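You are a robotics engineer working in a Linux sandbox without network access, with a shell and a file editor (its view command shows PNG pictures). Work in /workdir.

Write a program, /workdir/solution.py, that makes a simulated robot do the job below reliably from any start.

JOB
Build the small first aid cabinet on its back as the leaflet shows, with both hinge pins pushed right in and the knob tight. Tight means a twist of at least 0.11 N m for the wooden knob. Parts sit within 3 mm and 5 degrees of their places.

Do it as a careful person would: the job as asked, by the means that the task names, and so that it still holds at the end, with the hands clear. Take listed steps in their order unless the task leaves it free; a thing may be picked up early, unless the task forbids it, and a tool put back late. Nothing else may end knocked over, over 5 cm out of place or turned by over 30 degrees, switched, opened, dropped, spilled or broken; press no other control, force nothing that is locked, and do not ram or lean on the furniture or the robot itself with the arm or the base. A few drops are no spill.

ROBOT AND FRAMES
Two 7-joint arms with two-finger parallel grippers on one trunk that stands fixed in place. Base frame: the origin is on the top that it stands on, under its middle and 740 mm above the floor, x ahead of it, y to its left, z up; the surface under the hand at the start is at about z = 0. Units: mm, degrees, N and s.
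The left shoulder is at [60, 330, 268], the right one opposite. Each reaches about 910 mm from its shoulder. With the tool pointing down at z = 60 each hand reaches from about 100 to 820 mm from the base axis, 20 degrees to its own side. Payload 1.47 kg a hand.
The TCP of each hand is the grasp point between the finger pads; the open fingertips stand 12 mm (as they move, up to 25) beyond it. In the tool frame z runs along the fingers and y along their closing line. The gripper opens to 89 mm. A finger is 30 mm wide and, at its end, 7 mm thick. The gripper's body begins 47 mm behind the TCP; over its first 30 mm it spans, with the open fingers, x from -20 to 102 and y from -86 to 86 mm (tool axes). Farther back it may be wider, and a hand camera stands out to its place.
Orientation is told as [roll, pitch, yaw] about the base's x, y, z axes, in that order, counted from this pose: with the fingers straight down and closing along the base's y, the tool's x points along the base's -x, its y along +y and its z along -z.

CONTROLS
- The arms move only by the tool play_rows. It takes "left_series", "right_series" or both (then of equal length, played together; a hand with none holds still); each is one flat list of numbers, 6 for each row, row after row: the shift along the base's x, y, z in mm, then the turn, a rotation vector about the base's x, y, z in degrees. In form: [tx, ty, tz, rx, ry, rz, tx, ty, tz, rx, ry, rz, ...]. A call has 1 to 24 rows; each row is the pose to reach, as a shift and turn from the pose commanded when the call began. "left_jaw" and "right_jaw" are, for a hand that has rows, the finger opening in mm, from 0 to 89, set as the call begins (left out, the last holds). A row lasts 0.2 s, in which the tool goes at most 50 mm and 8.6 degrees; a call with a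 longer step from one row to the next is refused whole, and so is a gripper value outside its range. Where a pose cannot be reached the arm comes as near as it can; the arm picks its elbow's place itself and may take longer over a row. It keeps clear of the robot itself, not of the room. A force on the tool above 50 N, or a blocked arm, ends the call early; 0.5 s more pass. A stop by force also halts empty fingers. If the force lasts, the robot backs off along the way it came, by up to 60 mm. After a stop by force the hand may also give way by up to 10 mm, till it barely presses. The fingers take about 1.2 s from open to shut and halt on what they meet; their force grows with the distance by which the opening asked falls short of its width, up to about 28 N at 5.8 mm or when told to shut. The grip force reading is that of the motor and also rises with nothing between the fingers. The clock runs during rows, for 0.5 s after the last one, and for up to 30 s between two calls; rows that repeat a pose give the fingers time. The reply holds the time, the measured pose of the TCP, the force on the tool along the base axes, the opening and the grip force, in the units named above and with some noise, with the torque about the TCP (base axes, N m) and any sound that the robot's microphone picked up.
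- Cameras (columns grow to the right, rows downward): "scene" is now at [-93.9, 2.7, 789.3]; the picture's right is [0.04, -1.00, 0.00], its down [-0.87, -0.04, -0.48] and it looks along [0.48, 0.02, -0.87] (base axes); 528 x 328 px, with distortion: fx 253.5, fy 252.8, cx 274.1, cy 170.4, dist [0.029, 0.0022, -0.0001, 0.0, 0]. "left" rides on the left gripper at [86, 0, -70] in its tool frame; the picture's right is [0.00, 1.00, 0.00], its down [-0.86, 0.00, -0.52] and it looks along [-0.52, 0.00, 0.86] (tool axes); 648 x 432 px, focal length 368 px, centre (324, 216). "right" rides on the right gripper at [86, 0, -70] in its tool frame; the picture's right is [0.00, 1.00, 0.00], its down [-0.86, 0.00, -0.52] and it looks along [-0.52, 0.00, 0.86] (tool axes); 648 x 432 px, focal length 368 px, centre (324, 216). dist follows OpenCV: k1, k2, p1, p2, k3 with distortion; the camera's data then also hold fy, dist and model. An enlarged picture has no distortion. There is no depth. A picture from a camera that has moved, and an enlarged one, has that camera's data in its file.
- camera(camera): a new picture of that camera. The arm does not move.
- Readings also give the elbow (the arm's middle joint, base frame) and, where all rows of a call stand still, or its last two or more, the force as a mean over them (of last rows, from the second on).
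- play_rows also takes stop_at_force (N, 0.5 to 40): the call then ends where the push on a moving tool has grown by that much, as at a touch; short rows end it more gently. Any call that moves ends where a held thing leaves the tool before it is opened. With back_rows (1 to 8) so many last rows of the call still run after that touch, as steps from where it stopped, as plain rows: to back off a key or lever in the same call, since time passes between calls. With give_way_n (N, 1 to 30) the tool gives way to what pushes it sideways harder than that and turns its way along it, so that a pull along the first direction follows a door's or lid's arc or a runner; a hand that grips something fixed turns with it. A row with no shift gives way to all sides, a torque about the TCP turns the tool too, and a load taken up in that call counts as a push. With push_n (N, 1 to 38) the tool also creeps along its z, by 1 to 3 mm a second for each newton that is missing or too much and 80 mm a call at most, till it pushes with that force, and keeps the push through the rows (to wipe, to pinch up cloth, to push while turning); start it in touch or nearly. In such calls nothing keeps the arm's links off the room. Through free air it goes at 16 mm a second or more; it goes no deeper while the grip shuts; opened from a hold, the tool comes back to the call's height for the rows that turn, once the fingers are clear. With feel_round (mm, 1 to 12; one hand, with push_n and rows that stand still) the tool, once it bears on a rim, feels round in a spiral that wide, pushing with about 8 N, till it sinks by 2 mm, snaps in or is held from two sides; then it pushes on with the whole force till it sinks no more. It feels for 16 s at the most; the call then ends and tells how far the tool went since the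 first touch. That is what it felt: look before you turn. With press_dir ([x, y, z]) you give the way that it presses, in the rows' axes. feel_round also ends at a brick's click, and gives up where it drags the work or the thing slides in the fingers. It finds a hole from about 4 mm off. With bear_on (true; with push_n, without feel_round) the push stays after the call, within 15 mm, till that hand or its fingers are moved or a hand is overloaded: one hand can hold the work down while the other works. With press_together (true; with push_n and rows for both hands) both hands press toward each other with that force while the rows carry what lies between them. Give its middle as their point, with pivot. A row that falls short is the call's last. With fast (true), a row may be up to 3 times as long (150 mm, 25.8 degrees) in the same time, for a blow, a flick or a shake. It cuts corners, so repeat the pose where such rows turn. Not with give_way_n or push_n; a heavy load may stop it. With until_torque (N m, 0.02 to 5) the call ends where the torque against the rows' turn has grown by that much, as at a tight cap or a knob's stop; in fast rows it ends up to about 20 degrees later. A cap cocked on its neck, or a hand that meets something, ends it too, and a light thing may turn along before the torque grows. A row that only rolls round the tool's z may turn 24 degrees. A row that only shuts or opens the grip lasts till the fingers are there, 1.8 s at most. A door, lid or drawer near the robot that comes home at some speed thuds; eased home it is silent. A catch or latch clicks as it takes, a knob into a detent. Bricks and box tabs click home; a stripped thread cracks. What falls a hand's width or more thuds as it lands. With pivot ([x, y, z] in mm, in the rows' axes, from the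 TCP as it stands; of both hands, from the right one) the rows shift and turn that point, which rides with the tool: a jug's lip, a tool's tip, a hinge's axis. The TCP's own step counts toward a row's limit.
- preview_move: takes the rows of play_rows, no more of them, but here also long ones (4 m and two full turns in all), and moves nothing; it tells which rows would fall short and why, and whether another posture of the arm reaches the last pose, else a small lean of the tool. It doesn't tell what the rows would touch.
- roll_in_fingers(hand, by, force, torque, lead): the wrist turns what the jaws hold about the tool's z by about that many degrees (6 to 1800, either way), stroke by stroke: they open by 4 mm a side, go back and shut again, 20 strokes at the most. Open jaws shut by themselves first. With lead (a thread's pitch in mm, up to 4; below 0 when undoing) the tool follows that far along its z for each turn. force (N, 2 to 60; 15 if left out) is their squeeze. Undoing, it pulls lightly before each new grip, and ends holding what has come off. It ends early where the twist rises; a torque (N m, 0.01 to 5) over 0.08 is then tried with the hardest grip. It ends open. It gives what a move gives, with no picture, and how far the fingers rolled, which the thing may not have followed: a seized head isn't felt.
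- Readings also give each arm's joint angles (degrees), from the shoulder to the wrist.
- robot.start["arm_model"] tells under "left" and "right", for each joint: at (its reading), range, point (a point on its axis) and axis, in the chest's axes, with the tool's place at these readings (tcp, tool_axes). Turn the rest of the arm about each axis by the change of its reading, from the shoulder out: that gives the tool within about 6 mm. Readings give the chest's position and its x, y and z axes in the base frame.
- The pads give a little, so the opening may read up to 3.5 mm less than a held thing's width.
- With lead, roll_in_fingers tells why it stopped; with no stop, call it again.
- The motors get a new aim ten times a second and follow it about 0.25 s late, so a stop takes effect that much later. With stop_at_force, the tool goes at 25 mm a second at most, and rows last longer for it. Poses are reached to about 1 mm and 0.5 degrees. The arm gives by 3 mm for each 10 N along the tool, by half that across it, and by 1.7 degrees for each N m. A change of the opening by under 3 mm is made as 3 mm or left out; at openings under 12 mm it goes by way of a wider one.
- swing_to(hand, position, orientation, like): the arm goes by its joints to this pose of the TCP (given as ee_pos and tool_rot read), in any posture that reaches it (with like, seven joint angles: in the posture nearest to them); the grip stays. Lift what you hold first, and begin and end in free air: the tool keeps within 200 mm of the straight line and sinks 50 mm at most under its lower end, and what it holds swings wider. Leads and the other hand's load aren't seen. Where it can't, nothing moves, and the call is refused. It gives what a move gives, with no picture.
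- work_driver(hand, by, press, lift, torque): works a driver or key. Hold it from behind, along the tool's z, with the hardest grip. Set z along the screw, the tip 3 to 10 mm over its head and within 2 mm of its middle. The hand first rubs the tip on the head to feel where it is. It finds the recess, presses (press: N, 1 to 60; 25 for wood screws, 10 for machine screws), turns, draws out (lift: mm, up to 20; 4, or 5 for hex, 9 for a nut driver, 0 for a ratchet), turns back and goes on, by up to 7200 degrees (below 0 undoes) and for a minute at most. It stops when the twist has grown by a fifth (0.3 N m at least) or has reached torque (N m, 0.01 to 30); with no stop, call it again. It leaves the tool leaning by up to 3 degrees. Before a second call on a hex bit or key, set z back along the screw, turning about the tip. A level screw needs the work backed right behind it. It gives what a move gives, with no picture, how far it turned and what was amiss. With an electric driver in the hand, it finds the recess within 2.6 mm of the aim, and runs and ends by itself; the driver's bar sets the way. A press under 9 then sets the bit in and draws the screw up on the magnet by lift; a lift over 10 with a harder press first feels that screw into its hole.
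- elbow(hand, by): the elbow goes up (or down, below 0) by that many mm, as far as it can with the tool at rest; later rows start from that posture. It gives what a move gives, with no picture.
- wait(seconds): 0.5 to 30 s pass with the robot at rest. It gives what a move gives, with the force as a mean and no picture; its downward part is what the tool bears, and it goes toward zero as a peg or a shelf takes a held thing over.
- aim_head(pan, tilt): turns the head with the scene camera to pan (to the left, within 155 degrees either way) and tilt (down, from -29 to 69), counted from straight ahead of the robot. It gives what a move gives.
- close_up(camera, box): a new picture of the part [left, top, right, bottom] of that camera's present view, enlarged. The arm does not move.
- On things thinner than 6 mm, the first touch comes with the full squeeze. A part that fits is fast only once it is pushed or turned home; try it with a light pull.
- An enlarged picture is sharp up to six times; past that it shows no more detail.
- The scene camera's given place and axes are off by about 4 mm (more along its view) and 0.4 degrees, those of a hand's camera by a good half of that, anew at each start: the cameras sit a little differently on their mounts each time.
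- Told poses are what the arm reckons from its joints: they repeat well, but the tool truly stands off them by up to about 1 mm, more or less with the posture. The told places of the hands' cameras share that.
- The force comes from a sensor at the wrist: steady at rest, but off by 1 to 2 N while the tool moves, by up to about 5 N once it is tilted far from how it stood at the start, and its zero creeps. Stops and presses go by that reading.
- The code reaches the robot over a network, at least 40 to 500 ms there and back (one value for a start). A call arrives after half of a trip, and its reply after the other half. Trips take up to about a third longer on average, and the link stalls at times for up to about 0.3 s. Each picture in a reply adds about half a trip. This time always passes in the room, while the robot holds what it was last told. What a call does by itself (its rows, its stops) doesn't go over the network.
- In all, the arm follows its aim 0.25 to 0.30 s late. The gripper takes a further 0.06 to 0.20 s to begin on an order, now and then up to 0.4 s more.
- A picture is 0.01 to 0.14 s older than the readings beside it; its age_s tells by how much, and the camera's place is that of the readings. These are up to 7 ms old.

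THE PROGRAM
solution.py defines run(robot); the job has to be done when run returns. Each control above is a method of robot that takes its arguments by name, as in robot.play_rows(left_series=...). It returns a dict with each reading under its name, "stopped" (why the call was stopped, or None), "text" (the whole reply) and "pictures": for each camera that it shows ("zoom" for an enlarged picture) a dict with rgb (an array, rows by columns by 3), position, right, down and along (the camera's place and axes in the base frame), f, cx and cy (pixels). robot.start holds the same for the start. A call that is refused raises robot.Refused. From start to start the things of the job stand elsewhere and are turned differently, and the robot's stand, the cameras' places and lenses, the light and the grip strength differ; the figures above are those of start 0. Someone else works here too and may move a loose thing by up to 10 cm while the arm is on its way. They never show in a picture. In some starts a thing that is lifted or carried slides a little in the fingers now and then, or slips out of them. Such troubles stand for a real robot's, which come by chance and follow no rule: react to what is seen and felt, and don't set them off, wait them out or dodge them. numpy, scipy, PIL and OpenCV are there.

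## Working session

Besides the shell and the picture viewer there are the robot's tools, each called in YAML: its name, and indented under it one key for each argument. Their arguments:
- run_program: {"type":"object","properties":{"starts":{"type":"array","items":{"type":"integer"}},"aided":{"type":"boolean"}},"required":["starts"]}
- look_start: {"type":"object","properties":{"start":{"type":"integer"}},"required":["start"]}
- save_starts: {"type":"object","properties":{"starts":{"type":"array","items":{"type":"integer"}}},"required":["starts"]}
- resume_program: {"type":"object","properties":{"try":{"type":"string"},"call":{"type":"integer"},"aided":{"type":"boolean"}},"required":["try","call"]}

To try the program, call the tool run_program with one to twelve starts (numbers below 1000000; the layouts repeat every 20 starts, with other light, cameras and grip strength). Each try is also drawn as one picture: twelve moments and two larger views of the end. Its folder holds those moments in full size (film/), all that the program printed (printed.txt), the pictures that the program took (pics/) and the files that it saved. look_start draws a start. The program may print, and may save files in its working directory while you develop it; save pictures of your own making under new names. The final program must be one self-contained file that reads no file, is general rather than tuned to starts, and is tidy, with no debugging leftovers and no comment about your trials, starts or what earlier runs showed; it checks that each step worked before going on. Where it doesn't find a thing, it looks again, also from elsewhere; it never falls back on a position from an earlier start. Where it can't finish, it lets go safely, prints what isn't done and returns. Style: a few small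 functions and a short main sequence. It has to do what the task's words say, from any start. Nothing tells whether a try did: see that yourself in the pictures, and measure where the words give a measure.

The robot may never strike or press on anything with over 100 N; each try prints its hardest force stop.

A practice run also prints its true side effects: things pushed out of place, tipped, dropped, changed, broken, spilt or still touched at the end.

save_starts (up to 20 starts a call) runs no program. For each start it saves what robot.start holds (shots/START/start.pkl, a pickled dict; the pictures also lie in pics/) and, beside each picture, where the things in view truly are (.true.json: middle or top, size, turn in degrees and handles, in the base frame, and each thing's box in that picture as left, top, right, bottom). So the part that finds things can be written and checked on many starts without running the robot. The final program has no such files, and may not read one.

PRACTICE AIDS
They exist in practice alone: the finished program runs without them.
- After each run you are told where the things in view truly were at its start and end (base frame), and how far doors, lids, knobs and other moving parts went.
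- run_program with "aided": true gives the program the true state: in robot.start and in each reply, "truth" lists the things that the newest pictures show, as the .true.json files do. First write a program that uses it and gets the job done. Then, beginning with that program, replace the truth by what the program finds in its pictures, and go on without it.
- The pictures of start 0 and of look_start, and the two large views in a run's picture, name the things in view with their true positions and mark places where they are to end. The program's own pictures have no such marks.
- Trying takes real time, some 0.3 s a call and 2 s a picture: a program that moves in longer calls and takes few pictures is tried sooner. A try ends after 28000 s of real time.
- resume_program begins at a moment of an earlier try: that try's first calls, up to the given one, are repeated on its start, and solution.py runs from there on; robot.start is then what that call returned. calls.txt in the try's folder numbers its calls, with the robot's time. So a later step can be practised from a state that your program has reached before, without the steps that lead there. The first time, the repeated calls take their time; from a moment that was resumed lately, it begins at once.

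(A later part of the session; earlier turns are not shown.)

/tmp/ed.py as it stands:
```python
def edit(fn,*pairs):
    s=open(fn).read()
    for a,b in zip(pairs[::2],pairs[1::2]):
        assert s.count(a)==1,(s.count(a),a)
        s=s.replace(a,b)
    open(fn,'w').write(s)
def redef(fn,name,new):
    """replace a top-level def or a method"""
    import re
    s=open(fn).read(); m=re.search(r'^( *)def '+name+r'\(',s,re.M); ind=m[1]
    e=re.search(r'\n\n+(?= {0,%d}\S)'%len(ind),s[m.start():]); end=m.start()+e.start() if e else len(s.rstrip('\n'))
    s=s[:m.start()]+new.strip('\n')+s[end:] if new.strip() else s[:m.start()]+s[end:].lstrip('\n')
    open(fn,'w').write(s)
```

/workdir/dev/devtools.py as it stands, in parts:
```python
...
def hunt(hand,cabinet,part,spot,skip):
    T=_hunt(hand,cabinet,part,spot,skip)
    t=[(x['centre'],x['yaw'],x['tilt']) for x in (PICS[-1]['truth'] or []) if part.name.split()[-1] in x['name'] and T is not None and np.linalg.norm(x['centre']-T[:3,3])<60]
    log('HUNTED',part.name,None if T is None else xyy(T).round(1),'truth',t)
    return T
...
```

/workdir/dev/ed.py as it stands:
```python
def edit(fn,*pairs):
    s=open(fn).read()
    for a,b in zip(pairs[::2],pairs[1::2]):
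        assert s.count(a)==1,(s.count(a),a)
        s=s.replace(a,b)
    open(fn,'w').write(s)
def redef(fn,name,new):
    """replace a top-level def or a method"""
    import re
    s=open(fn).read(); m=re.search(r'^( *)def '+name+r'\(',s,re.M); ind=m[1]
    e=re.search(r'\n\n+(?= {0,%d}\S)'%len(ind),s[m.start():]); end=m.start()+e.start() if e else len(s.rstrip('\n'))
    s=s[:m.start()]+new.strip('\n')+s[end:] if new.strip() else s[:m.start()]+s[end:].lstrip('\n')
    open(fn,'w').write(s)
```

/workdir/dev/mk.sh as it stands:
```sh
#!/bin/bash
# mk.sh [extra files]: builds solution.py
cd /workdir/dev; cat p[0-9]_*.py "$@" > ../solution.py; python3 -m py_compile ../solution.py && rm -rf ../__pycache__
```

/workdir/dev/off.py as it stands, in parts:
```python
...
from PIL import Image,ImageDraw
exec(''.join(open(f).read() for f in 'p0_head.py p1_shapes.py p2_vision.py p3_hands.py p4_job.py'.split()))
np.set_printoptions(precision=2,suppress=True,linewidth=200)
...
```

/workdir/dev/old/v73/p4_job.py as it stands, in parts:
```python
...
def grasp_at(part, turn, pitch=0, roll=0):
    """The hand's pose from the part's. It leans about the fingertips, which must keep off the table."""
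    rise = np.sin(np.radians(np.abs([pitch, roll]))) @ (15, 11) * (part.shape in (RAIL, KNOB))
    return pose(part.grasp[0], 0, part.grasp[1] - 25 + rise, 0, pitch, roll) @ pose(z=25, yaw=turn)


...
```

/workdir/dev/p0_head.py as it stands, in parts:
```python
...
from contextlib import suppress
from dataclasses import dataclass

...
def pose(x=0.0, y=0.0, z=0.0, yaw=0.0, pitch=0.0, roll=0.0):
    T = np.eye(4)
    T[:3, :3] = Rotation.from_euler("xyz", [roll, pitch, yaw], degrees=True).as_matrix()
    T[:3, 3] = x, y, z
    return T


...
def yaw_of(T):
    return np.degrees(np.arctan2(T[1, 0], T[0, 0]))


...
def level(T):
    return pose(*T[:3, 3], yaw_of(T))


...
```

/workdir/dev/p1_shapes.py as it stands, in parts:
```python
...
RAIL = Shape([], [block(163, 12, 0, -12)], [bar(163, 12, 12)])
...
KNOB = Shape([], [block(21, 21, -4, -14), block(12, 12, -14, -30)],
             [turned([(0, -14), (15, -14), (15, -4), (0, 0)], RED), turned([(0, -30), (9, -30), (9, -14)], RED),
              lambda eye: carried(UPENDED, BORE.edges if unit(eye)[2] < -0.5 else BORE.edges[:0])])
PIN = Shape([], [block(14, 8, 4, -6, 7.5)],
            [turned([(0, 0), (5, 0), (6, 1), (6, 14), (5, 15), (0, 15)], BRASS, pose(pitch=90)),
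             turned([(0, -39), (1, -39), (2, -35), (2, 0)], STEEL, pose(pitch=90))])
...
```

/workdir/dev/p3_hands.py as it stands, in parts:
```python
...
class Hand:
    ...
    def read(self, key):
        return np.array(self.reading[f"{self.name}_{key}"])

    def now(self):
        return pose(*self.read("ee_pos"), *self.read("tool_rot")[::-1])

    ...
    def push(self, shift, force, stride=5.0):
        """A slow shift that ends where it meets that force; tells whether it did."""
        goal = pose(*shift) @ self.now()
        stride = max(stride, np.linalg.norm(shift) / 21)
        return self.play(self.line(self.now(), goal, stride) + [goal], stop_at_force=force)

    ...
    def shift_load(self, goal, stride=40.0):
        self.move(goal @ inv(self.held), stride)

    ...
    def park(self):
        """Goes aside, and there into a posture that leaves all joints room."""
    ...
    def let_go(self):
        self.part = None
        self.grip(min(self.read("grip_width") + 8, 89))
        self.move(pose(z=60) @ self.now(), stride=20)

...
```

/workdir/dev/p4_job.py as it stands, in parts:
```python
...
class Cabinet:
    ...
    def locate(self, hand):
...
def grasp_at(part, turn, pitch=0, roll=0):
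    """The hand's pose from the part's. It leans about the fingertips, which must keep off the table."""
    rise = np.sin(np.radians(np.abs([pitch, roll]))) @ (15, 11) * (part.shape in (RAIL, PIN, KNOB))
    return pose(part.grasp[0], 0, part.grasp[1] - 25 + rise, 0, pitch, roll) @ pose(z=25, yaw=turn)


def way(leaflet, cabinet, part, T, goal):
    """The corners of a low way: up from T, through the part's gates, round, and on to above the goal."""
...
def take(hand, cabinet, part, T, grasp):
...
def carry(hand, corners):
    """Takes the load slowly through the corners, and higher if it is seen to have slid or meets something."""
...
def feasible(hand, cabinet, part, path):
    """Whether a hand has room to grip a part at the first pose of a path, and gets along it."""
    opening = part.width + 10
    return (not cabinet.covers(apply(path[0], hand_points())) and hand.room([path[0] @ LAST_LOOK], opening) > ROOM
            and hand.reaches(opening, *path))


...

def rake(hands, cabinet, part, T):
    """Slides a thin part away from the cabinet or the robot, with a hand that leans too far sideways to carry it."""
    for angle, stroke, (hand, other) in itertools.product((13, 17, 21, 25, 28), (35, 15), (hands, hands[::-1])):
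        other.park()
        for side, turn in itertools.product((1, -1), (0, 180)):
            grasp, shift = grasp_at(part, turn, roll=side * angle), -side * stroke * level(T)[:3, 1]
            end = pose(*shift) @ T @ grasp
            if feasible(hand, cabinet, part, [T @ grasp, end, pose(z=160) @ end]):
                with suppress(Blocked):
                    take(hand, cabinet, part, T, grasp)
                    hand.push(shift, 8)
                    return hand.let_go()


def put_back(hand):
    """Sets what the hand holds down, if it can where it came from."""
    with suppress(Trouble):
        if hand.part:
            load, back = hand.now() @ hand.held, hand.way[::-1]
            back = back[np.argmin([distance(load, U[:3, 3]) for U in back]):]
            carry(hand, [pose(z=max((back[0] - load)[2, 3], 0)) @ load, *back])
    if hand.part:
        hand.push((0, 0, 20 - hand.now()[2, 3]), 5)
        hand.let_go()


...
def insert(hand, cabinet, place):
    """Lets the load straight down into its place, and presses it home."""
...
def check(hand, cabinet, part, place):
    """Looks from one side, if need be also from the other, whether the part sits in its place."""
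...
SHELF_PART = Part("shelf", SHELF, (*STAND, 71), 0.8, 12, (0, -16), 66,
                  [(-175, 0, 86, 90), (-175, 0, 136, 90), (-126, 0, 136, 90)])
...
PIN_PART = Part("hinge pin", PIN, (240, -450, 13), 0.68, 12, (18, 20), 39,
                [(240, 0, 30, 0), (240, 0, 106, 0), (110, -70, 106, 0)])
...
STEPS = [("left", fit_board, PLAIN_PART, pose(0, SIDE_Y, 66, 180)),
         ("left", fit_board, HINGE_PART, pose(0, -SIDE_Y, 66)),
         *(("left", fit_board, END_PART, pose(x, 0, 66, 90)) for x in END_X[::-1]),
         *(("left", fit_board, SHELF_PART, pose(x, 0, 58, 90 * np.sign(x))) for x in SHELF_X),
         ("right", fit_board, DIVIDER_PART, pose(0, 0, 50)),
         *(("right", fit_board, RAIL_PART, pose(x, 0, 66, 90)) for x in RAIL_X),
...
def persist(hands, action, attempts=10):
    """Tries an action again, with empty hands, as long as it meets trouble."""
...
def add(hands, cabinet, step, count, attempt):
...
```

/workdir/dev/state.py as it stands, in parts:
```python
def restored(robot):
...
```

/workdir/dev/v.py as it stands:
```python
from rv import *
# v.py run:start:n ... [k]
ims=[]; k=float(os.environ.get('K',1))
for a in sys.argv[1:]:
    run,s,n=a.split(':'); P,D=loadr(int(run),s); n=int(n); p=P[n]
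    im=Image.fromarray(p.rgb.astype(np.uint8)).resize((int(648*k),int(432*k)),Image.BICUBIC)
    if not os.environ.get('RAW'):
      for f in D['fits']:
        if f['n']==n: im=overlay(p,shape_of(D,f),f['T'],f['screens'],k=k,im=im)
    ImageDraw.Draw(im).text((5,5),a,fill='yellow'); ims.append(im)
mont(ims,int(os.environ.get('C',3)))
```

```bash
cd /workdir/dev; W=170 ./lg 75 405 0 1145 'INHAND|touch|offset' | head -40; grep -n "" /workdir/runs/073_start405/calls.txt | awk '$2>=1568 && $2<=1580' | cut -c1-100; grep "PIC 18[0-9]" /workdir/runs/073_start405/log.txt
```

```text
 1115.5 INHAND hinge pin 0 [-11.7 0.3 -6.3] tilt 17
 1120.3 r n=6 touch=6 goal [307.7 -196.7 111.5 0.2 0.1 -90.1] err [-0.1 0.7 0.9 0. 0.2 -0.] F [0.3 0.1 2.2] M [0.06 -0.01 -0.02] w 11.6 q7 -65.8 
 1125.1 r n=6 touch=5 goal [287.65 -209.07 103.27 0. -0. -89.88] err [-0.37 -0.25 0.03 0.1 0. 0.28] F [0.1 0.1 0.2] M [-0.04 0.01 -0.01] w 11.6 q7 -66.4 
 1125.1 offset hinge pin [42.63 -0.3 0.54 0.1 0. 0.28] feed
 1126.5 r n=4 touch=3.5 goal [287.39 -203.7 103.3 0.1 0. -89.6] err [0.4 0.41 -0.1 0. -0. 0.] F [0.2 0.1 0.1] M [-0.04 0.02 -0.01] w 11.6 q7 -65.7 
 1126.5 INHAND hinge pin 1 [-12.1 0.4 -1.9] tilt 12
 1126.5 offset hinge pin [37.63 0.11 0.44 0.1 0. 0.29] feed
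 1128.1 r n=4 touch=3.5 goal [287.79 -199.1 103.2 0.1 0. -89.6] err [0.2 0.41 0.4 0.1 0. 0.] F [0.5 -0.1 0.] M [0.01 0.01 -0.03] w 11.6 q7 -65.0 
 1128.1 INHAND hinge pin 2 [-12.3 -0.1 -1.3] tilt 12
 1128.1 offset hinge pin [32.97 0.56 0.84 0.2 0. 0.29] feed
 1129.7 r n=4 touch=3.5 goal [288.19 -194.3 103.6 0.2 -0. -89.6] err [-0.5 0.11 -0. -0. -0. 0.] F [0.3 -0.3 0.5] M [-0.01 -0.01 -0.02] w 11.6 q7 -64.3 
 1129.7 INHAND hinge pin 3 [-12.8 -0.2 -1.3] tilt 12
 1129.7 offset hinge pin [27.6 0.68 0.84 0.2 0. 0.29] feed
 1131.3 r n=4 touch=3.5 goal [288.29 -188.8 103.6 0.2 -0. -89.6] err [0.4 0.21 0.5 -0. 0.1 -0.] F [0.2 0.2 0.3] M [0. -0.01 -0.02] w 11.6 q7 -63.7 
 1131.3 INHAND hinge pin 4 [-12.1 -0.4 -1.8] tilt 12
 1131.3 offset hinge pin [22.5 0.89 1.37 0.2 0.1 0.29] feed
 1132.9 r n=4 touch=3.5 goal [288.49 -184.2 104.1 0.2 0.1 -89.6] err [0.5 -0.39 0.1 -0.1 0. 0.] F [0.3 0. 0.6] M [0.04 0.01 -0.01] w 11.6 q7 -63.0 STOP4 by as much as was
 1132.9 INHAND hinge pin 5 [-11.6 0.1 -1.9] tilt 12
 1132.9 offset hinge pin [18.12 0.47 1.47 0.1 0.1 0.29] feed
 1134.5 r n=4 touch=3.5 goal [288.09 -179.7 104.2 0.1 0.1 -89.6] err [0.8 0. -0.2 -0. -0.1 0.] F [-0.2 -1.4 0.7] M [-0.03 -0.02 -0.01] w 11.6 q7 -62.4 
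 1134.5 INHAND hinge pin 6 [-12.5 0.1 -1.7] tilt 12
 1134.5 offset hinge pin [14.85 0.48 1.24 0.1 0. 0.29] feed
 1136.1 r n=4 touch=3.5 goal [288.09 -175.5 104. 0.1 0. -89.6] err [1.7 -0. 0.3 0.1 0. 0.] F [0.4 0.9 0.] M [-0.05 0. -0.03] w 11.6 q7 -61.9 STOP4 by as much as was asked
 1136.1 INHAND hinge pin 7 [-12.2 0. -2.] tilt 12
 1136.1 offset hinge pin [11.35 0.53 1.54 0.2 0. 0.29] feed
 1137.6 r n=4 touch=3.5 goal [288.09 -172.2 104.3 0.2 -0. -89.6] err [2.8 -0.31 0. -0. -0. 0.] F [0.3 1.4 0.3] M [-0.06 -0.02 -0.03] w 11.6 q7 -61.6 STOP3 by as much as w
 1137.6 INHAND hinge pin 8 [-12. 0.3 -1.] tilt 12
 1137.6 offset hinge pin [9.78 0.25 1.54 0.2 0. 0.3] feed
 1139.0 r n=4 touch=3.5 goal [287.79 -170. 104.3 0.2 -0. -89.6] err [4.6 -0.12 0.2 -0. -0. 0.] F [0.1 1.1 0.3] M [-0.02 -0.03 -0.03] w 11.6 q7 -61.5 STOP3 by as much as w
 1139.0 INHAND hinge pin 9 [-12.6 -0.6 -1.2] tilt 12
 1139.0 offset hinge pin [8.78 0.16 1.74 0.2 0. 0.3] feed
964:964 1568.0 s play_rows
965:965 1568.1 s camera
966:966 1569.0 s play_rows
967:967 1570.4 s play_rows
968:968 1570.5 s camera
969:969 1571.4 s play_rows
970:970 1574.0 s play_rows
971:971 1575.0 s elbow
972:972 1576.2 s play_rows
973:973 1577.5 s swing_to
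974:974 1579.2 s play_rows
975:975 1579.3 s preview_move
 1543.0 PIC 180 right [381.3  16.2 404.8   0.3  21.  -90. ]
 1551.0 PIC 181 right [ 281.2 -178.6  167.6   -0.1   30.7  -89.9]
 1568.0 PIC 182 right [ 281.  -177.9  167.2   -0.    30.9  -89.8]
 1570.4 PIC 183 right [ 341.8 -177.7  187.2    0.    30.8  -89.8]
 1581.9 PIC 184 right [ 238.  -451.5  203.5    0.    21.   -90.3]
 1587.6 PIC 185 right [ 239.5 -448.1  204.4    0.    21.4 -179.8]
 1593.0 PIC 186 right [ 239.  -560.8  204.5    0.3   20.5  -90.1]
 1596.8 PIC 187 right [ 239.2 -341.1  205.3    0.    21.2  -89.8]
 1606.4 PIC 188 right [ 241.4 -449.1  203.2    0.    21.    99.9]
 1612.9 PIC 189 right [ 349.4 -448.5  203.6    0.2   21.1 -179.9]
```

```bash
cd /workdir/dev; python3 res.py 73 405 184
cat > x13.py <<'E'

def _run(robot):
    left,right,cabinet=restored(robot); hands=(right,left)
    PIN_PART.last=pose(270,-150,80)
    persist(hands, lambda attempt: right.leaflet.locate(robot, 0))
    persist(hands, lambda attempt: add(hands, cabinet, STEPS[12], 1, attempt), 5)
    right.park()
E
./mk.sh devtools.py state.py x13.py
```

```text
13 ['PANEL', 'PLAIN_SIDE', 'HINGE_SIDE', 'END_BOARD', 'END_BOARD', 'SHELF', 'SHELF', 'DIVIDER', 'RAIL', 'RAIL', 'RAIL', 'DOOR', 'PIN'] 1581.9 None
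```

resume_program:
  try: "073_start405"
  call: 973
  aided: true

```text
start 405: the program ran to its end; ended at 1726 s after 92 calls; force stops 0; side effects: none; picture: runs/076_start405/film.png
truly, at the start (base frame, mm): cabinet back panel middle [384.0, -8.0, 6.0], turned -90.0 degrees; hinge side middle [356.0, 246.0, 47.0], turned 179.0 degrees; plain side middle [355.0, 195.0, 41.0], turned 179.0 degrees; end board middle [360.0, 415.0, 46.0], turned -91.0 degrees; grooved shelf middle [358.0, 327.0, 42.0], turned -91.0 degrees; end board middle [359.0, 371.0, 46.0], turned -91.0 degrees; grooved shelf middle [357.0, 283.0, 42.0], turned -91.0 degrees; divider middle [360.0, -489.0, 30.0], turned -13.0 degrees; guard rail middle [150.0, -1.0, 6.0], turned 7.0 degrees; guard rail middle [200.0, -125.0, 6.0], turned 0.0 degrees; guard rail middle [244.0, -39.0, 6.0], turned 7.0 degrees; glazed cabinet door middle [362.0, -273.0, 30.0], turned -180.0 degrees; hinge pin middle [267.0, -468.0, 13.0], turned -103.0 degrees; wooden knob middle [503.0, -420.0, 15.0], turned -102.0 degrees; door rest middle [362.0, -279.0, 9.0], turned 0.0 degrees; board stand middle [357.0, 305.0, 15.0], turned -91.0 degrees
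truly, at the end (base frame, mm): cabinet back panel middle [382.0, -7.0, 6.0], turned -90.0 degrees; hinge side middle [292.0, -7.0, 46.0], turned -90.0 degrees; plain side middle [465.0, -6.0, 40.0], turned 90.0 degrees; grooved shelf middle [383.0, -49.0, 41.0], turned 90.0 degrees; grooved shelf middle [382.0, 36.0, 41.0], turned -90.0 degrees; divider middle [382.0, -6.0, 37.0], turned 90.0 degrees; guard rail middle [381.0, 93.0, 72.0], turned -89.0 degrees; guard rail middle [382.0, 10.0, 72.0], turned -89.0 degrees; guard rail middle [382.0, -74.0, 72.0], turned -90.0 degrees; glazed cabinet door middle [375.0, -8.0, 90.0], turned -90.0 degrees; wooden knob middle [503.0, -420.0, 15.0], turned -102.0 degrees; red knob middle [305.0, 515.0, 16.0], turned -90.0 degrees; pin block middle [306.0, -477.0, 8.0], turned -103.0 degrees; short glazing bead middle [415.0, 510.0, 9.0], turned -90.0 degrees; short glazing bead middle [415.0, 555.0, 9.0], turned -90.0 degrees; long glazing bead middle [380.0, 600.0, 9.0], turned 0.0 degrees
1694 GAP -1 pic 14 9.9 shift -0.5 truth 8.1
1717 GAP -1 pic 15 0 shift -1.2 truth -0.4
end 1726.2 17 pics
```

```bash
cd /workdir/dev; W=190 ./lg 76 405 0 1700 'TROUBLE|HUNTED|>> |FIT straddle|no reach|jaw.: 0|INHAND' | head -40; C=4 K=0.75 python3 v.py 76:405:0 76:405:1 76:405:2 76:405:3 76:405:4 76:405:5 76:405:12 76:405:15
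```

```text
 0.0 >> hunt right hinge pin
 1600.6 HUNTED hinge pin [174.4 -160.5 6. 0. 0. 90.5] truth [([176.0, -172.0, 5.0], 92.0, 163)]
 1600.6 >> take right hinge pin
 1610.8 FIT straddle PIN pic 3 moved [-0.63 -0.45 0.02 0. 0. 0.12] like 0.68 -> [174.84 -161.17 6.02 0. 0. 90.57]
 1616.5 r n=1 {'right_jaw': 0.0} goal [174.66 -143.18 26.02 -0. -0. -89.43] err [-1.07 0.15 0.38 -0.2 0. -0.27] F [0.2 0.5 0.7] M [-0.07 0.04 -0.01] w 12.0 q7 -40.3 
 1652.7 r n=1 {'right_jaw': 0.0} goal [287.5 146.4 137.5 0. -0.2 -91.1] err [0.1 0.1 0.1 0.1 0. 0.] F [0.3 0.1 0.] M [-0.03 0.07 -0.02] w 11.6 q7 -19.1 
 1654.3 INHAND hinge pin 4 [-10.7 -0.2 -1.5] tilt 166
 1664.3 INHAND hinge pin 5 [-10.7 0.3 -0.1] tilt 167
 1665.9 INHAND hinge pin 6 [-10. 0.4 -0.5] tilt 167
 1667.6 INHAND hinge pin 7 [-10.4 0.3 -0.8] tilt 167
 1669.2 INHAND hinge pin 8 [-10.2 0.4 -0.7] tilt 167
 1670.8 INHAND hinge pin 9 [-10.4 0.2 -0.8] tilt 167
 1672.4 INHAND hinge pin 10 [-10.6 0.5 0.3] tilt 167
 1674.0 INHAND hinge pin 11 [-11. 0.1 -0.5] tilt 167
 1675.5 INHAND hinge pin 12 [-10.7 0.3 -0.5] tilt 167
 1696.5 r n=1 {'right_jaw': 0.0} goal [281.6 99. 166.9 0.2 31.1 -90.2] err [0.03 0.2 0.14 0. -0. 0.] F [0.6 -0.8 1.1] M [0. 0.11 0.05] w 0.0 q7 -70.0 
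```

View /workdir/pics/a.png

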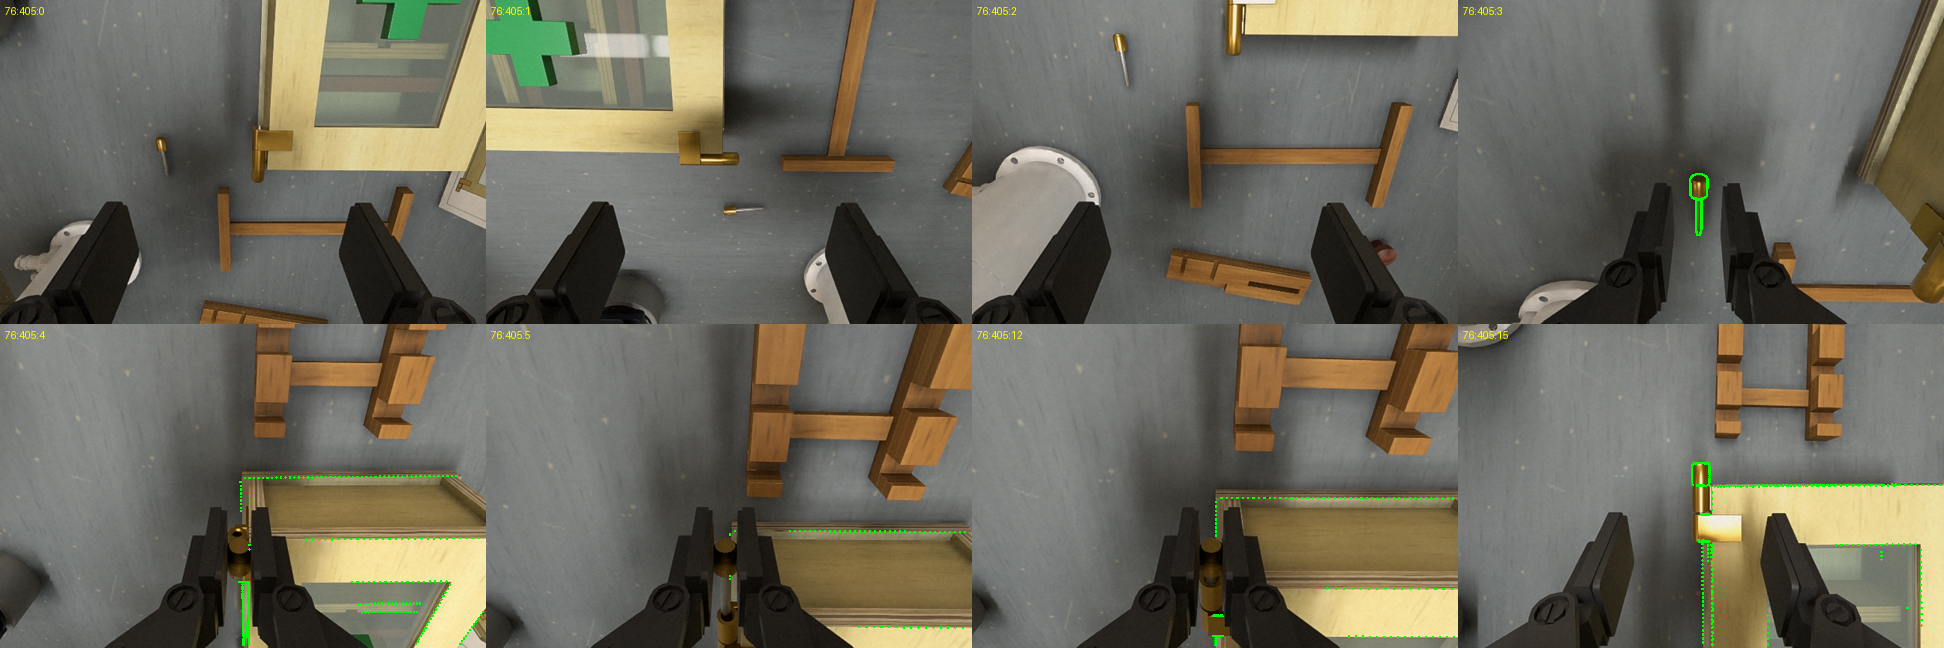

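```bash
cd /workdir/dev; cat > x13.py <<'E'

def _run(robot):
    left,right,cabinet=restored(robot); hands=(right,left); h=right
    persist(hands, lambda attempt: right.leaflet.locate(robot, 0))
    T=hunt(h,cabinet,PIN_PART,(220,-150,0),0)
    take(h,cabinet,PIN_PART,T,grasp_at(PIN_PART,180))
    h.push((0,0,10),15)
    U=pose(200,-60,12,yaw_of(T)-8)
    h.shift_load(U,20)
    G=U@pose(roll=24)
    if (G@pose(z=50))[0,3]>200: G=U@pose(roll=-24)
    h.shift_load(G,20); h.push((62,0,-2),4); h.let_go()
    PIN_PART.last=pose(270,-60,80)
    persist(hands, lambda attempt: add(hands, cabinet, STEPS[12], 1, attempt), 5)
    right.park()
E
./mk.sh devtools.py state.py x13.py
```

```text
(no output)
```

resume_program:
  try: "073_start405"
  call: 973
  aided: true

```text
start 405: the program ran to its end; ended at 1955 s after 241 calls; force stops 0; side effects: none; picture: runs/077_start405/film.png
truly, at the start (base frame, mm): cabinet back panel middle [384.0, -8.0, 6.0], turned -90.0 degrees; hinge side middle [356.0, 246.0, 47.0], turned 179.0 degrees; plain side middle [355.0, 195.0, 41.0], turned 179.0 degrees; end board middle [360.0, 415.0, 46.0], turned -91.0 degrees; grooved shelf middle [358.0, 327.0, 42.0], turned -91.0 degrees; end board middle [359.0, 371.0, 46.0], turned -91.0 degrees; grooved shelf middle [357.0, 283.0, 42.0], turned -91.0 degrees; divider middle [360.0, -489.0, 30.0], turned -13.0 degrees; guard rail middle [150.0, -1.0, 6.0], turned 7.0 degrees; guard rail middle [200.0, -125.0, 6.0], turned 0.0 degrees; guard rail middle [244.0, -39.0, 6.0], turned 7.0 degrees; glazed cabinet door middle [362.0, -273.0, 30.0], turned -180.0 degrees; hinge pin middle [267.0, -468.0, 13.0], turned -103.0 degrees; wooden knob middle [503.0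, -420.0, 15.0], turned -102.0 degrees; door rest middle [362.0, -279.0, 9.0], turned 0.0 degrees; board stand middle [357.0, 305.0, 15.0], turned -91.0 degrees
truly, at the end (base frame, mm): cabinet back panel middle [383.0, -5.0, 6.0], turned -90.0 degrees; hinge side middle [293.0, -4.0, 46.0], turned -90.0 degrees; plain side middle [467.0, -5.0, 40.0], turned 90.0 degrees; grooved shelf middle [383.0, -47.0, 41.0], turned 90.0 degrees; grooved shelf middle [383.0, 37.0, 41.0], turned -90.0 degrees; divider middle [383.0, -5.0, 37.0], turned 90.0 degrees; guard rail middle [383.0, 95.0, 72.0], turned -90.0 degrees; guard rail middle [383.0, 11.0, 72.0], turned -90.0 degrees; guard rail middle [382.0, -73.0, 72.0], turned -90.0 degrees; glazed cabinet door middle [376.0, -5.0, 90.0], turned -90.0 degrees; hinge pin middle [285.0, -133.0, 84.0], turned -91.0 degrees; hinge pin middle [264.0, -72.0, 5.0], turned 84.0 degrees; wooden knob middle [503.0, -420.0, 15.0], turned -102.0 degrees; red knob middle [305.0, 515.0, 16.0], turned -90.0 degrees; pin block middle [306.0, -477.0, 8.0], turned -103.0 degrees; short glazing bead middle [415.0, 510.0, 9.0], turned -90.0 degrees
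1662 TROUBLE no hand can bring the hinge pin from where it lies
1679 GAP -1 pic 7 None shift 0.1 truth
1714 TROUBLE no hand can bring the hinge pin from where it lies
1732 GAP -1 pic 12 None shift -0.6 truth
1827 TROUBLE the fingers missed the hinge pin
1860 GAP -1 pic 25 None shift -0.5 truth
1896 TROUBLE no hand can bring the hinge pin from where it lies
1914 GAP -1 pic 30 None shift -0.8 truth
1955 TROUBLE no hand can bring the hinge pin from where it lies
1955 TROUBLE no hand can bring the hinge pin from where it lies
CRASH Trouble(Trouble('no hand can bring the hinge pin from where it lies'))
end 1955.2 34 pics
```

```bash
cd /workdir/dev; W=190 ./lg 77 405 0 2700 'TROUBLE|HUNTED|>> |FIT straddle|no reach|jaw.: 0|GAP' | head -50
```

```text
 0.0 >> hunt right hinge pin
 1592.5 HUNTED hinge pin [174.4 -160.2 6. 0. 0. 91.8] truth [([176.0, -172.0, 5.0], 92.0, 163)]
 1592.5 >> take right hinge pin
 1603.3 FIT straddle PIN pic 2 moved [-0.98 -0.43 0. -0. -0. -1.32] like 0.70 -> [174.83 -161.18 6. 0. -0. 90.44]
 1609.3 r n=1 {'right_jaw': 0.0} goal [174.69 -143.18 26. -0. 0. -89.56] err [0.02 0.11 1. 0.3 0.1 0.26] F [0.4 0. 0.7] M [0. 0.07 -0.01] w 12.0 q7 -25.0 
 1628.8 >> hunt right hinge pin
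 1652.0 HUNTED hinge pin [265.2 -60.6 6. 0. 0. 81.8] truth [([264.0, -72.0, 5.0], 84.0, 143)]
 1662.1 >> rake hinge pin
 1662.1 TROUBLE no hand can bring the hinge pin from where it lies
 1678.8 GAP -1 pic 7 None shift 0.1 truth
 1678.8 >> hunt right hinge pin
 1703.8 HUNTED hinge pin [265.1 -60.9 6. 0. 0. 82.1] truth [([264.0, -72.0, 5.0], 84.0, 143)]
 1714.5 >> rake hinge pin
 1714.5 TROUBLE no hand can bring the hinge pin from where it lies
 1732.5 GAP -1 pic 12 None shift -0.6 truth
 1732.5 >> find right hinge pin
 1806.7 >> rake hinge pin
 1806.7 >> take right hinge pin
 1819.9 FIT straddle PIN pic 23 moved [-1.23 4.31 -0.07 -0. -0. -1.54] like 0.57 -> [262.22 -65.3 12.9 0. -0. 84.12]
 1825.7 r n=1 {'right_jaw': 0.0} goal [252.39 -46.2 35.14 -28. -0. 84.12] err [0.13 -0.34 0. 0. -0.13 0.02] F [-0.1 -0.5 0.5] M [0.05 0.06 0.03] w 0.0 q7 156.6 
 1827.1 TROUBLE the fingers missed the hinge pin
 1860.3 GAP -1 pic 25 None shift -0.5 truth
 1860.3 >> hunt right hinge pin
 1885.1 HUNTED hinge pin [287.4 90.1 58.8 0. 0. 85.8] truth []
 1896.5 >> rake hinge pin
 1896.5 TROUBLE no hand can bring the hinge pin from where it lies
 1913.8 GAP -1 pic 30 None shift -0.8 truth
 1913.8 >> hunt right hinge pin
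 1941.0 HUNTED hinge pin [265.4 -60.7 6. 0. 0. 83.5] truth [([264.0, -72.0, 5.0], 84.0, 143)]
 1955.2 >> rake hinge pin
 1955.2 TROUBLE no hand can bring the hinge pin from where it lies
 1955.2 TROUBLE no hand can bring the hinge pin from where it lies
```

```bash
cd /workdir/dev; grep -n "dataclass" p0_head.py; cat > /tmp/e.py <<'E'
from ed import *
f='p4_job.py'
s=open(f).read(); a=s.index('def rake('); b=s.index('def put_back(')
open(f,'w').write(s[:a]+'''def rake(hands, cabinet, part, T):
    """Slides a part away from the cabinet or the robot: a rail with the hand leaning far over, a pin end to end."""
    holds = [(side, grasp_at(part, turn, roll=side * angle))
             for angle in (13, 17, 21, 25, 28) for side in (1, -1) for turn in (0, 180)]
    if part.shape is PIN:
        part, holds = replace(part, width=53), [(side, pose(-12, -9 * side, 18, 90 * side)) for side in (1, -1)]
    for (side, grasp), stroke, (hand, other) in itertools.product(holds, (35, 15), (hands, hands[::-1])):
        other.park()
        shift = -side * stroke * level(T)[:3, 1]
        end = pose(*shift) @ T @ grasp
        if feasible(hand, cabinet, part, [T @ grasp, end, pose(z=160) @ end]):
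            with suppress(Blocked):
                take(hand, cabinet, part, T, grasp)
                hand.push(shift, 8)
                return hand.let_go()


'''+s[b:])
edit(f,"(part.shape in (RAIL, PIN, KNOB))","(part.shape in (RAIL, KNOB))")
edit('p0_head.py',"import dataclass","import dataclass, replace")
E
PYTHONPATH=/tmp python3 /tmp/e.py; ./mk.sh devtools.py state.py x13.py
```

```text
10:from dataclasses import dataclass
```

resume_program:
  try: "073_start405"
  call: 973
  aided: true

```text
start 405: the program ran to its end; ended at 1824 s after 155 calls; force stops 0; side effects: none; picture: runs/078_start405/film.png
truly, at the start (base frame, mm): cabinet back panel middle [384.0, -8.0, 6.0], turned -90.0 degrees; hinge side middle [356.0, 246.0, 47.0], turned 179.0 degrees; plain side middle [355.0, 195.0, 41.0], turned 179.0 degrees; end board middle [360.0, 415.0, 46.0], turned -91.0 degrees; grooved shelf middle [358.0, 327.0, 42.0], turned -91.0 degrees; end board middle [359.0, 371.0, 46.0], turned -91.0 degrees; grooved shelf middle [357.0, 283.0, 42.0], turned -91.0 degrees; divider middle [360.0, -489.0, 30.0], turned -13.0 degrees; guard rail middle [150.0, -1.0, 6.0], turned 7.0 degrees; guard rail middle [200.0, -125.0, 6.0], turned 0.0 degrees; guard rail middle [244.0, -39.0, 6.0], turned 7.0 degrees; glazed cabinet door middle [362.0, -273.0, 30.0], turned -180.0 degrees; hinge pin middle [267.0, -468.0, 13.0], turned -103.0 degrees; wooden knob middle [503.0, -420.0, 15.0], turned -102.0 degrees; door rest middle [362.0, -279.0, 9.0], turned 0.0 degrees; board stand middle [357.0, 305.0, 15.0], turned -91.0 degrees
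truly, at the end (base frame, mm): cabinet back panel middle [382.0, -6.0, 6.0], turned -90.0 degrees; hinge side middle [292.0, -7.0, 46.0], turned -90.0 degrees; plain side middle [466.0, -6.0, 40.0], turned 90.0 degrees; grooved shelf middle [383.0, -48.0, 41.0], turned 90.0 degrees; grooved shelf middle [383.0, 36.0, 41.0], turned -90.0 degrees; divider middle [382.0, -6.0, 37.0], turned 90.0 degrees; guard rail middle [381.0, 93.0, 72.0], turned -90.0 degrees; guard rail middle [382.0, 10.0, 72.0], turned -90.0 degrees; guard rail middle [382.0, -74.0, 72.0], turned -90.0 degrees; glazed cabinet door middle [375.0, -8.0, 90.0], turned -90.0 degrees; hinge pin middle [285.0, 121.0, 84.0], turned 90.0 degrees; wooden knob middle [503.0, -420.0, 15.0], turned -102.0 degrees; red knob middle [305.0, 515.0, 16.0], turned -90.0 degrees; pin block middle [306.0, -477.0, 8.0], turned -103.0 degrees; short glazing bead middle [415.0, 510.0, 9.0], turned -90.0 degrees; short glazing bead middle [415.0, 555.0, 9.0], turned -90.0 degrees
1672 TROUBLE no hand can bring the hinge pin from where it lies
1698 GAP -1 pic 7 None shift -0.4 truth
1794 GAP -1 pic 21 7.1 shift -0.0 truth 6.0
1813 GAP -1 pic 22 0 shift -1.1 truth -0.8
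end 1823.8 24 pics
```

```bash
cd /workdir/dev; W=190 ./lg 78 405 1620 2700 'TROUBLE|HUNTED|>> |FIT straddle|no reach|jaw.: 0|GAP' | head -50
```

```text
 1628.5 >> hunt right hinge pin
 1643.1 HUNTED hinge pin [258.9 -60.3 6. 0. 0. 90.2] truth [([259.0, -72.0, 5.0], 93.0, 146)]
 1654.1 >> rake hinge pin
 1654.1 >> take right hinge pin
 1661.3 FIT straddle PIN pic 5 moved [0.04 -0.51 -0.01 -0. -0. 0.19] like 0.72 -> [259.38 -60.22 5.99 -0. -0. 90.41]
 1667.1 r n=1 {'right_jaw': 0.0} goal [250.47 -72.28 23.99 0. -0. 0.41] err [-0.37 0.28 0.01 0.2 -0.3 -0.01] F [0.1 0.3 0.5] M [-0.08 0.08 0.] w 54.0 q7 -127.1 
 1672.4 TROUBLE no hand can bring the hinge pin from where it lies
 1698.4 GAP -1 pic 7 None shift -0.4 truth
 1698.4 >> hunt right hinge pin
 1713.3 HUNTED hinge pin [223.4 -59.7 6. 0. 0. 93.5] truth [([224.0, -72.0, 5.0], 92.0, 146)]
 1713.3 >> take right hinge pin
 1726.5 FIT straddle PIN pic 10 moved [-1.12 -0.54 0.02 -0. -0. -0.35] like 0.70 -> [224.01 -60.79 6.02 -0. -0. 93.16]
 1732.4 r n=1 {'right_jaw': 0.0} goal [223.02 -42.82 26.02 0. 0. -86.84] err [-0.35 -0.5 -0.02 -0. -0. 0.44] F [0.3 0.1 0.6] M [-0.03 0.07 -0.02] w 11.6 q7 -33.0 
 1754.8 r n=1 {'right_jaw': 0.0} goal [286.9 144.4 137.9 0.3 0.1 -90.6] err [0.2 0.1 0.1 -0. 0. -0.] F [0.1 -0.2 0.2] M [0.01 0.04 -0.02] w 11.6 q7 -22.1 
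 1794.5 GAP -1 pic 21 7.1 shift -0.0 truth 6.0
 1796.3 r n=1 {'right_jaw': 0.0} goal [282.9 98.1 168.1 0. 31. -90.] err [0. 0. 0. 0.1 -0. 0.] F [0.4 -0.5 1.] M [-0.03 0.07 0.02] w 0.0 q7 -68.5 
 1813.2 GAP -1 pic 22 0 shift -1.1 truth -0.8
 1813.2 >> check right hinge pin
```

```bash
cd /workdir/dev; sed -i 's/replace(part, width=53)/replace(part, width=54)/' p4_job.py; python3 res.py 73 415 58; cat > x11.py <<'E'

def _run(robot):
    left,right,cabinet=restored(robot); h=left; h.part=SHELF_PART; place=STEPS[4][3]
    right.leaflet.locate(robot,0)
    here=h.now()@h.held
    h.way=way(h.leaflet,cabinet,SHELF_PART,here,place); h.way[0]=pose(2.5)@here
    carry(h,h.way); insert(h,cabinet,place); h.let_go(); check(h,cabinet,SHELF_PART,place)
    persist((left,right), lambda attempt: add((left,right), cabinet, STEPS[5], 1, attempt), 3)
E
./mk.sh devtools.py state.py x11.py
```

```text
5 ['PANEL', 'PLAIN_SIDE', 'HINGE_SIDE', 'END_BOARD', 'END_BOARD'] 494.4 shelf
```

resume_program:
  try: "073_start415"
  call: 269
  aided: true

```text
start 415: the program ran to its end; ended at 715 s after 102 calls; force stops 0; side effects: cab shelf1 is still touched; picture: runs/079_start415/film.png
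truly, at the start (base frame, mm): cabinet back panel middle [381.0, 24.0, 6.0], turned -92.0 degrees; hinge side middle [299.0, 302.0, 47.0], turned -166.0 degrees; plain side middle [311.0, 253.0, 41.0], turned -166.0 degrees; end board middle [259.0, 467.0, 46.0], turned -76.0 degrees; grooved shelf middle [280.0, 381.0, 42.0], turned -76.0 degrees; end board middle [270.0, 424.0, 46.0], turned -76.0 degrees; grooved shelf middle [290.0, 339.0, 42.0], turned -76.0 degrees; divider middle [318.0, -431.0, 30.0], turned -7.0 degrees; guard rail middle [178.0, 103.0, 6.0], turned 17.0 degrees; guard rail middle [150.0, -81.0, 6.0], turned -9.0 degrees; guard rail middle [242.0, 36.0, 6.0], turned 9.0 degrees; glazed cabinet door middle [360.0, -238.0, 30.0], turned 180.0 degrees; hinge pin middle [179.0, -413.0, 13.0], turned -97.0 degrees; hinge pin middle [224.0, -419.0, 13.0], turned -97.0 degrees; wooden knob middle [538.0, -359.0, 15.0], turned -100.0 degrees; leaflet middle [620.0, 159.0, 133.0], turned -90.0 degrees
truly, at the end (base frame, mm): cabinet back panel middle [381.0, 24.0, 6.0], turned -92.0 degrees; hinge side middle [291.0, 27.0, 46.0], turned -92.0 degrees; plain side middle [464.0, 21.0, 40.0], turned 88.0 degrees; end board middle [377.0, -102.0, 45.0], turned -92.0 degrees; grooved shelf middle [306.0, 322.0, 42.0], turned -88.0 degrees; end board middle [386.0, 150.0, 45.0], turned -92.0 degrees; grooved shelf middle [369.0, 67.0, 127.0], turned -92.0 degrees; divider middle [318.0, -431.0, 30.0], turned -7.0 degrees; guard rail middle [178.0, 103.0, 6.0], turned 17.0 degrees; guard rail middle [150.0, -81.0, 6.0], turned -9.0 degrees; guard rail middle [242.0, 36.0, 6.0], turned 9.0 degrees; glazed cabinet door middle [360.0, -238.0, 30.0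], turned 180.0 degrees; hinge pin middle [179.0, -413.0, 13.0], turned -97.0 degrees; hinge pin middle [224.0, -419.0, 13.0], turned -97.0 degrees; wooden knob middle [538.0, -359.0, 15.0], turned -100.0 degrees; leaflet middle [620.0, 159.0, 133.0], turned -90.0 degrees
715 TROUBLE the shelf does not go in
CRASH Trouble('the shelf does not go in')
end 714.7 9 pics
```

```bash
cd /workdir/dev; W=190 ./lg 79 415 0 2700 'TROUBLE|HUNTED|>> |FIT|INHAND|SLID|PROBE|STOP' | head -50
```

```text
 499.1 INHAND shelf 0 [8.1 0.7 -48.7] tilt 10
 499.1 SLID shelf 24.7
 502.0 INHAND shelf 1 [13.2 -0.1 -65.2] tilt 2
 502.0 SLID shelf 40
 504.0 INHAND shelf 2 [12.5 0.1 -65.2] tilt 2
 504.0 SLID shelf 40
 508.5 INHAND shelf 3 [13.1 -0.2 -64.1] tilt 2
 508.5 SLID shelf 40
 512.0 INHAND shelf 4 [13.2 0.2 -64.7] tilt 2
 512.0 SLID shelf 40
 515.4 INHAND shelf 5 [13.6 -1. -64.6] tilt 1
 515.4 SLID shelf 40
 520.2 INHAND shelf 6 [12.6 -1. -65.] tilt 2
 520.2 SLID shelf 40
 520.2 >> insert left
 523.5 INHAND shelf 7 [14. -0.8 -64.5] tilt 2
 523.5 FIT refit joined pic 7 moved [-0.13 0.24 0.2 -0.02 -0.06 0.01] like 0.82 -> [381.63 24.77 12.02 -0.02 -0.06 -91.99]
 528.6 l n=22 touch=2 goal [383.6 62.8 114.28 -0.1 0. 178.4] err [-0.4 -0.08 41.52 0. -0.1 -0.] F [0.3 0.1 0.6] M [-0.02 0.04 0.01] w 11.9 q7 36.6 STOP10 by as much as was asked; the command
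 530.9 l n=9 touch=2 goal [383.92 66.71 150.8 0. -0.1 178.01] err [0.13 0.02 4.9 -0.1 -0. -0.11] F [-0.2 0.2 0.3] M [-0.01 0.04 -0.01] w 11.9 q7 35.4 STOP7 by as much as was asked; the comma
 533.3 l n=9 touch=2 goal [384.72 66.69 150.8 0. -0.1 178.01] err [0.53 -0.1 4.8 0.4 -0. -0.11] F [0.2 -0.1 1.1] M [0.08 0.1 -0.03] w 11.9 q7 34.7 STOP8 by as much as was asked; the commande
 535.5 l n=9 touch=2 goal [382.92 66.75 150.8 0. -0.1 178.01] err [-0.28 0.24 4.6 -0.2 -0.1 0.09] F [-0.3 0.1 0.8] M [0.01 -0.03 -0.01] w 11.9 q7 35.7 STOP7 by as much as was asked; the comm
 537.8 l n=10 touch=2 goal [384.92 66.88 150.8 0. -0.1 178.01] err [-0.19 0.57 5. -0.3 0.3 -0.01] F [-0.2 0. 0.7] M [0.03 -0.01 -0.01] w 11.9 q7 35.8 STOP7 by as much as was asked; the comma
 540.1 l n=9 touch=2 goal [384.54 67.29 150.8 0. -0.1 178.01] err [0.27 -0.8 4.3 0.3 -0.2 -0.01] F [0. 0.1 0.4] M [0.02 0.04 -0.01] w 11.9 q7 34.7 STOP7 by as much as was asked; the commande
 542.5 l n=10 touch=2 goal [383.34 67.33 150.8 0. -0.1 178.01] err [0.54 0.15 4.9 -0.2 0.2 0.19] F [-0.3 -0.1 1.] M [0.05 0.02 -0.01] w 11.9 q7 35.9 STOP7 by as much as was asked; the comman
 545.0 l n=9 touch=2 goal [384.73 67.09 150.8 0. -0.1 178.01] err [-0.48 0.47 4. 0.4 -0.3 -0.01] F [-0.2 0.2 0.9] M [0.02 0.05 -0.01] w 11.9 q7 34.7 STOP8 by as much as was asked; the comman
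 547.3 l n=9 touch=2 goal [383.89 65.91 150.8 0. -0.1 178.01] err [0. -0.09 5.1 -0.2 0.1 -0.01] F [0. 0. 0.1] M [0.01 0.02 0.] w 11.9 q7 35.7 STOP7 by as much as was asked; the commanded pos
 549.6 l n=9 touch=2 goal [384.54 67.29 150.8 0. -0.1 178.01] err [0.56 -0.39 4.6 -0.2 0.1 -0.01] F [0. 0.3 0.5] M [0. 0.04 -0.02] w 11.9 q7 35.5 STOP7 by as much as was asked; the commanded
 552.0 l n=9 touch=2 goal [384.73 67.09 150.8 0. -0.1 178.01] err [-0.36 -0.13 4.5 0.3 -0. -0.01] F [-0.1 0. 0.5] M [0.04 0.02 -0.02] w 11.9 q7 34.9 STOP8 by as much as was asked; the comman
 554.3 l n=9 touch=2 goal [382.51 66.56 150.8 0. -0.1 178.01] err [-0.08 -0.04 4.3 -0.1 -0.1 -0.01] F [0.1 0. 0.5] M [0.05 0.05 -0.01] w 11.9 q7 35.6 STOP7 by as much as was asked; the comma
 556.8 l n=9 touch=2 goal [384.13 67.11 150.8 0. -0.1 178.21] err [-0.07 0.21 4.2 -0.1 -0.1 -0.21] F [0.5 0. 0.3] M [0.03 0.1 -0.01] w 11.9 q7 35.5 STOP8 by as much as was asked; the command
 559.1 l n=10 touch=2 goal [383.09 65.94 150.8 0. -0.1 178.01] err [0.1 -0.15 4.6 0.1 0.2 0.19] F [0.2 0.1 0.4] M [0.02 0.06 -0.01] w 11.9 q7 35.7 STOP7 by as much as was asked; the commande
 561.6 l n=10 touch=2 goal [383.34 67.33 150.8 0. -0.1 177.81] err [0.04 0.03 4.3 0.1 -0.1 0.09] F [0.3 0.1 0.3] M [-0.02 0.06 0.] w 11.9 q7 35.0 STOP8 by as much as was asked; the commanded
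 564.0 l n=9 touch=2 goal [384.69 65.89 150.8 0. -0.1 178.01] err [-0.09 -0.32 4.1 0.1 -0.2 -0.11] F [0. 0.1 0.4] M [-0.02 0.02 -0.01] w 11.9 q7 35.1 STOP8 by as much as was asked; the comma
 566.5 l n=9 touch=2 goal [384.12 66.91 150.8 0. -0.1 178.41] err [0.31 0.62 4.3 -0.2 0.3 -0.01] F [0.1 0.1 0.1] M [0.05 0.04 -0.02] w 11.9 q7 36.2 STOP8 by as much as was asked; the command
 568.9 l n=9 touch=2 goal [384.54 67.3 150.8 0. -0.1 178.21] err [-0.56 -0.02 3.7 -0.1 -0.2 0.19] F [0.6 -0.1 0.3] M [0.02 0.1 0.] w 11.9 q7 35.8 STOP8 by as much as was asked; the commanded
 571.4 l n=9 touch=2 goal [382.13 67.18 150.8 0. -0.1 178.01] err [0.55 -0.31 3.6 -0.1 -0.2 -0.11] F [0.1 0.1 0.4] M [0.03 0.08 -0.02] w 11.9 q7 35.3 STOP8 by as much as was asked; the comma
 573.9 l n=9 touch=2 goal [383.29 65.93 150.8 0. -0.1 177.81] err [0.09 0.24 4.5 0.4 0.4 -0.21] F [0. 0.1 0.6] M [0.01 0.01 -0.02] w 11.9 q7 34.9 STOP8 by as much as was asked; the commanded
 576.3 l n=9 touch=2 goal [382.3 66.17 150.8 0. -0.1 178.01] err [0.11 -0.23 3.9 -0.1 -0.1 0.09] F [0. -0.1 0.4] M [0.03 0. 0.] w 11.9 q7 35.7 STOP8 by as much as was asked; the commanded po
 578.8 l n=9 touch=2 goal [384.48 65.69 150.8 0. -0.1 178.01] err [-0.32 0.18 3.5 -0.1 -0.2 0.09] F [0.4 0.2 0.6] M [0.01 0.11 -0.02] w 11.9 q7 35.7 STOP8 by as much as was asked; the comman
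 581.2 l n=9 touch=2 goal [385.92 66.84 150.8 0. -0.1 178.01] err [0.63 0.07 4.2 -0.1 0.2 0.09] F [0.4 0.1 0.8] M [0.02 0.08 -0.01] w 11.9 q7 35.7 STOP7 by as much as was asked; the commande
 583.6 l n=9 touch=2 goal [383.73 67.13 150.8 0. -0.1 178.41] err [-0.26 0.02 4.1 0.1 0.2 -0.31] F [0. -0.1 0.6] M [0.01 0.01 0.] w 11.9 q7 35.4 STOP7 by as much as was asked; the commanded 
 586.0 l n=9 touch=2 goal [383.11 66.54 150.8 0. -0.1 177.61] err [-0.16 -0.47 3.2 0.1 -0.3 0.09] F [0.1 0.1 0.1] M [0.01 0.03 0.] w 11.9 q7 34.8 STOP8 by as much as was asked; the commanded
 588.4 l n=9 touch=2 goal [382.75 67.75 150.8 0. -0.1 178.01] err [0.34 0.47 3.9 0.1 0.2 0.39] F [-0.2 -0.1 0.4] M [-0.04 -0.02 0.02] w 11.9 q7 35.7 STOP7 by as much as was asked; the comman
 591.0 l n=10 touch=2 goal [383.1 66.14 150.8 0. -0.1 177.81] err [-0.49 -0.28 3.3 -0.1 -0.3 -0.11] F [-0.2 0.1 0.3] M [0. 0.03 -0.01] w 11.9 q7 35.2 STOP9 by as much as was asked; the comma
 593.4 l n=9 touch=2 goal [384.74 67.48 150.8 0. -0.1 177.81] err [0.37 -0.4 3.7 -0.2 0.1 -0.11] F [0.5 0. 0.1] M [-0.01 0.1 0.01] w 11.9 q7 35.2 STOP7 by as much as was asked; the commanded
 595.9 l n=9 touch=2 goal [386.11 66.44 150.8 0. -0.1 178.01] err [0.2 0.34 3.6 0.2 -0. -0.11] F [0.2 0.2 0.5] M [-0.02 0.06 -0.01] w 11.9 q7 35.1 STOP8 by as much as was asked; the commande
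 598.4 l n=9 touch=2 goal [383.88 65.51 150.8 0. -0.1 178.01] err [-0.12 0.11 3.4 0. -0. 0.09] F [0.4 0.3 0.6] M [-0.03 0.09 -0.01] w 11.9 q7 35.6 STOP8 by as much as was asked; the commande
 600.9 l n=9 touch=2 goal [382.95 67.75 150.8 0. -0.1 178.01] err [-0.04 -0.05 3.5 -0. -0. -0.01] F [0.2 0.3 0.9] M [0.01 0.11 -0.02] w 11.9 q7 35.3 STOP8 by as much as was asked; the comman
 603.4 l n=9 touch=2 goal [382.69 65.95 150.8 0. -0.1 177.81] err [-0.29 -0.36 3.5 0.1 -0. -0.11] F [0.1 0.3 0.4] M [-0.05 0.03 0.] w 11.9 q7 35.1 STOP8 by as much as was asked; the commande
 605.8 l n=9 touch=2 goal [386.13 67.04 150.8 0. -0.1 178.01] err [0.4 1.05 3.7 -0.5 0.1 -0.01] F [0.3 0.4 0.4] M [-0.03 0.08 -0.01] w 11.9 q7 36.0 STOP8 by as much as was asked; the command
```

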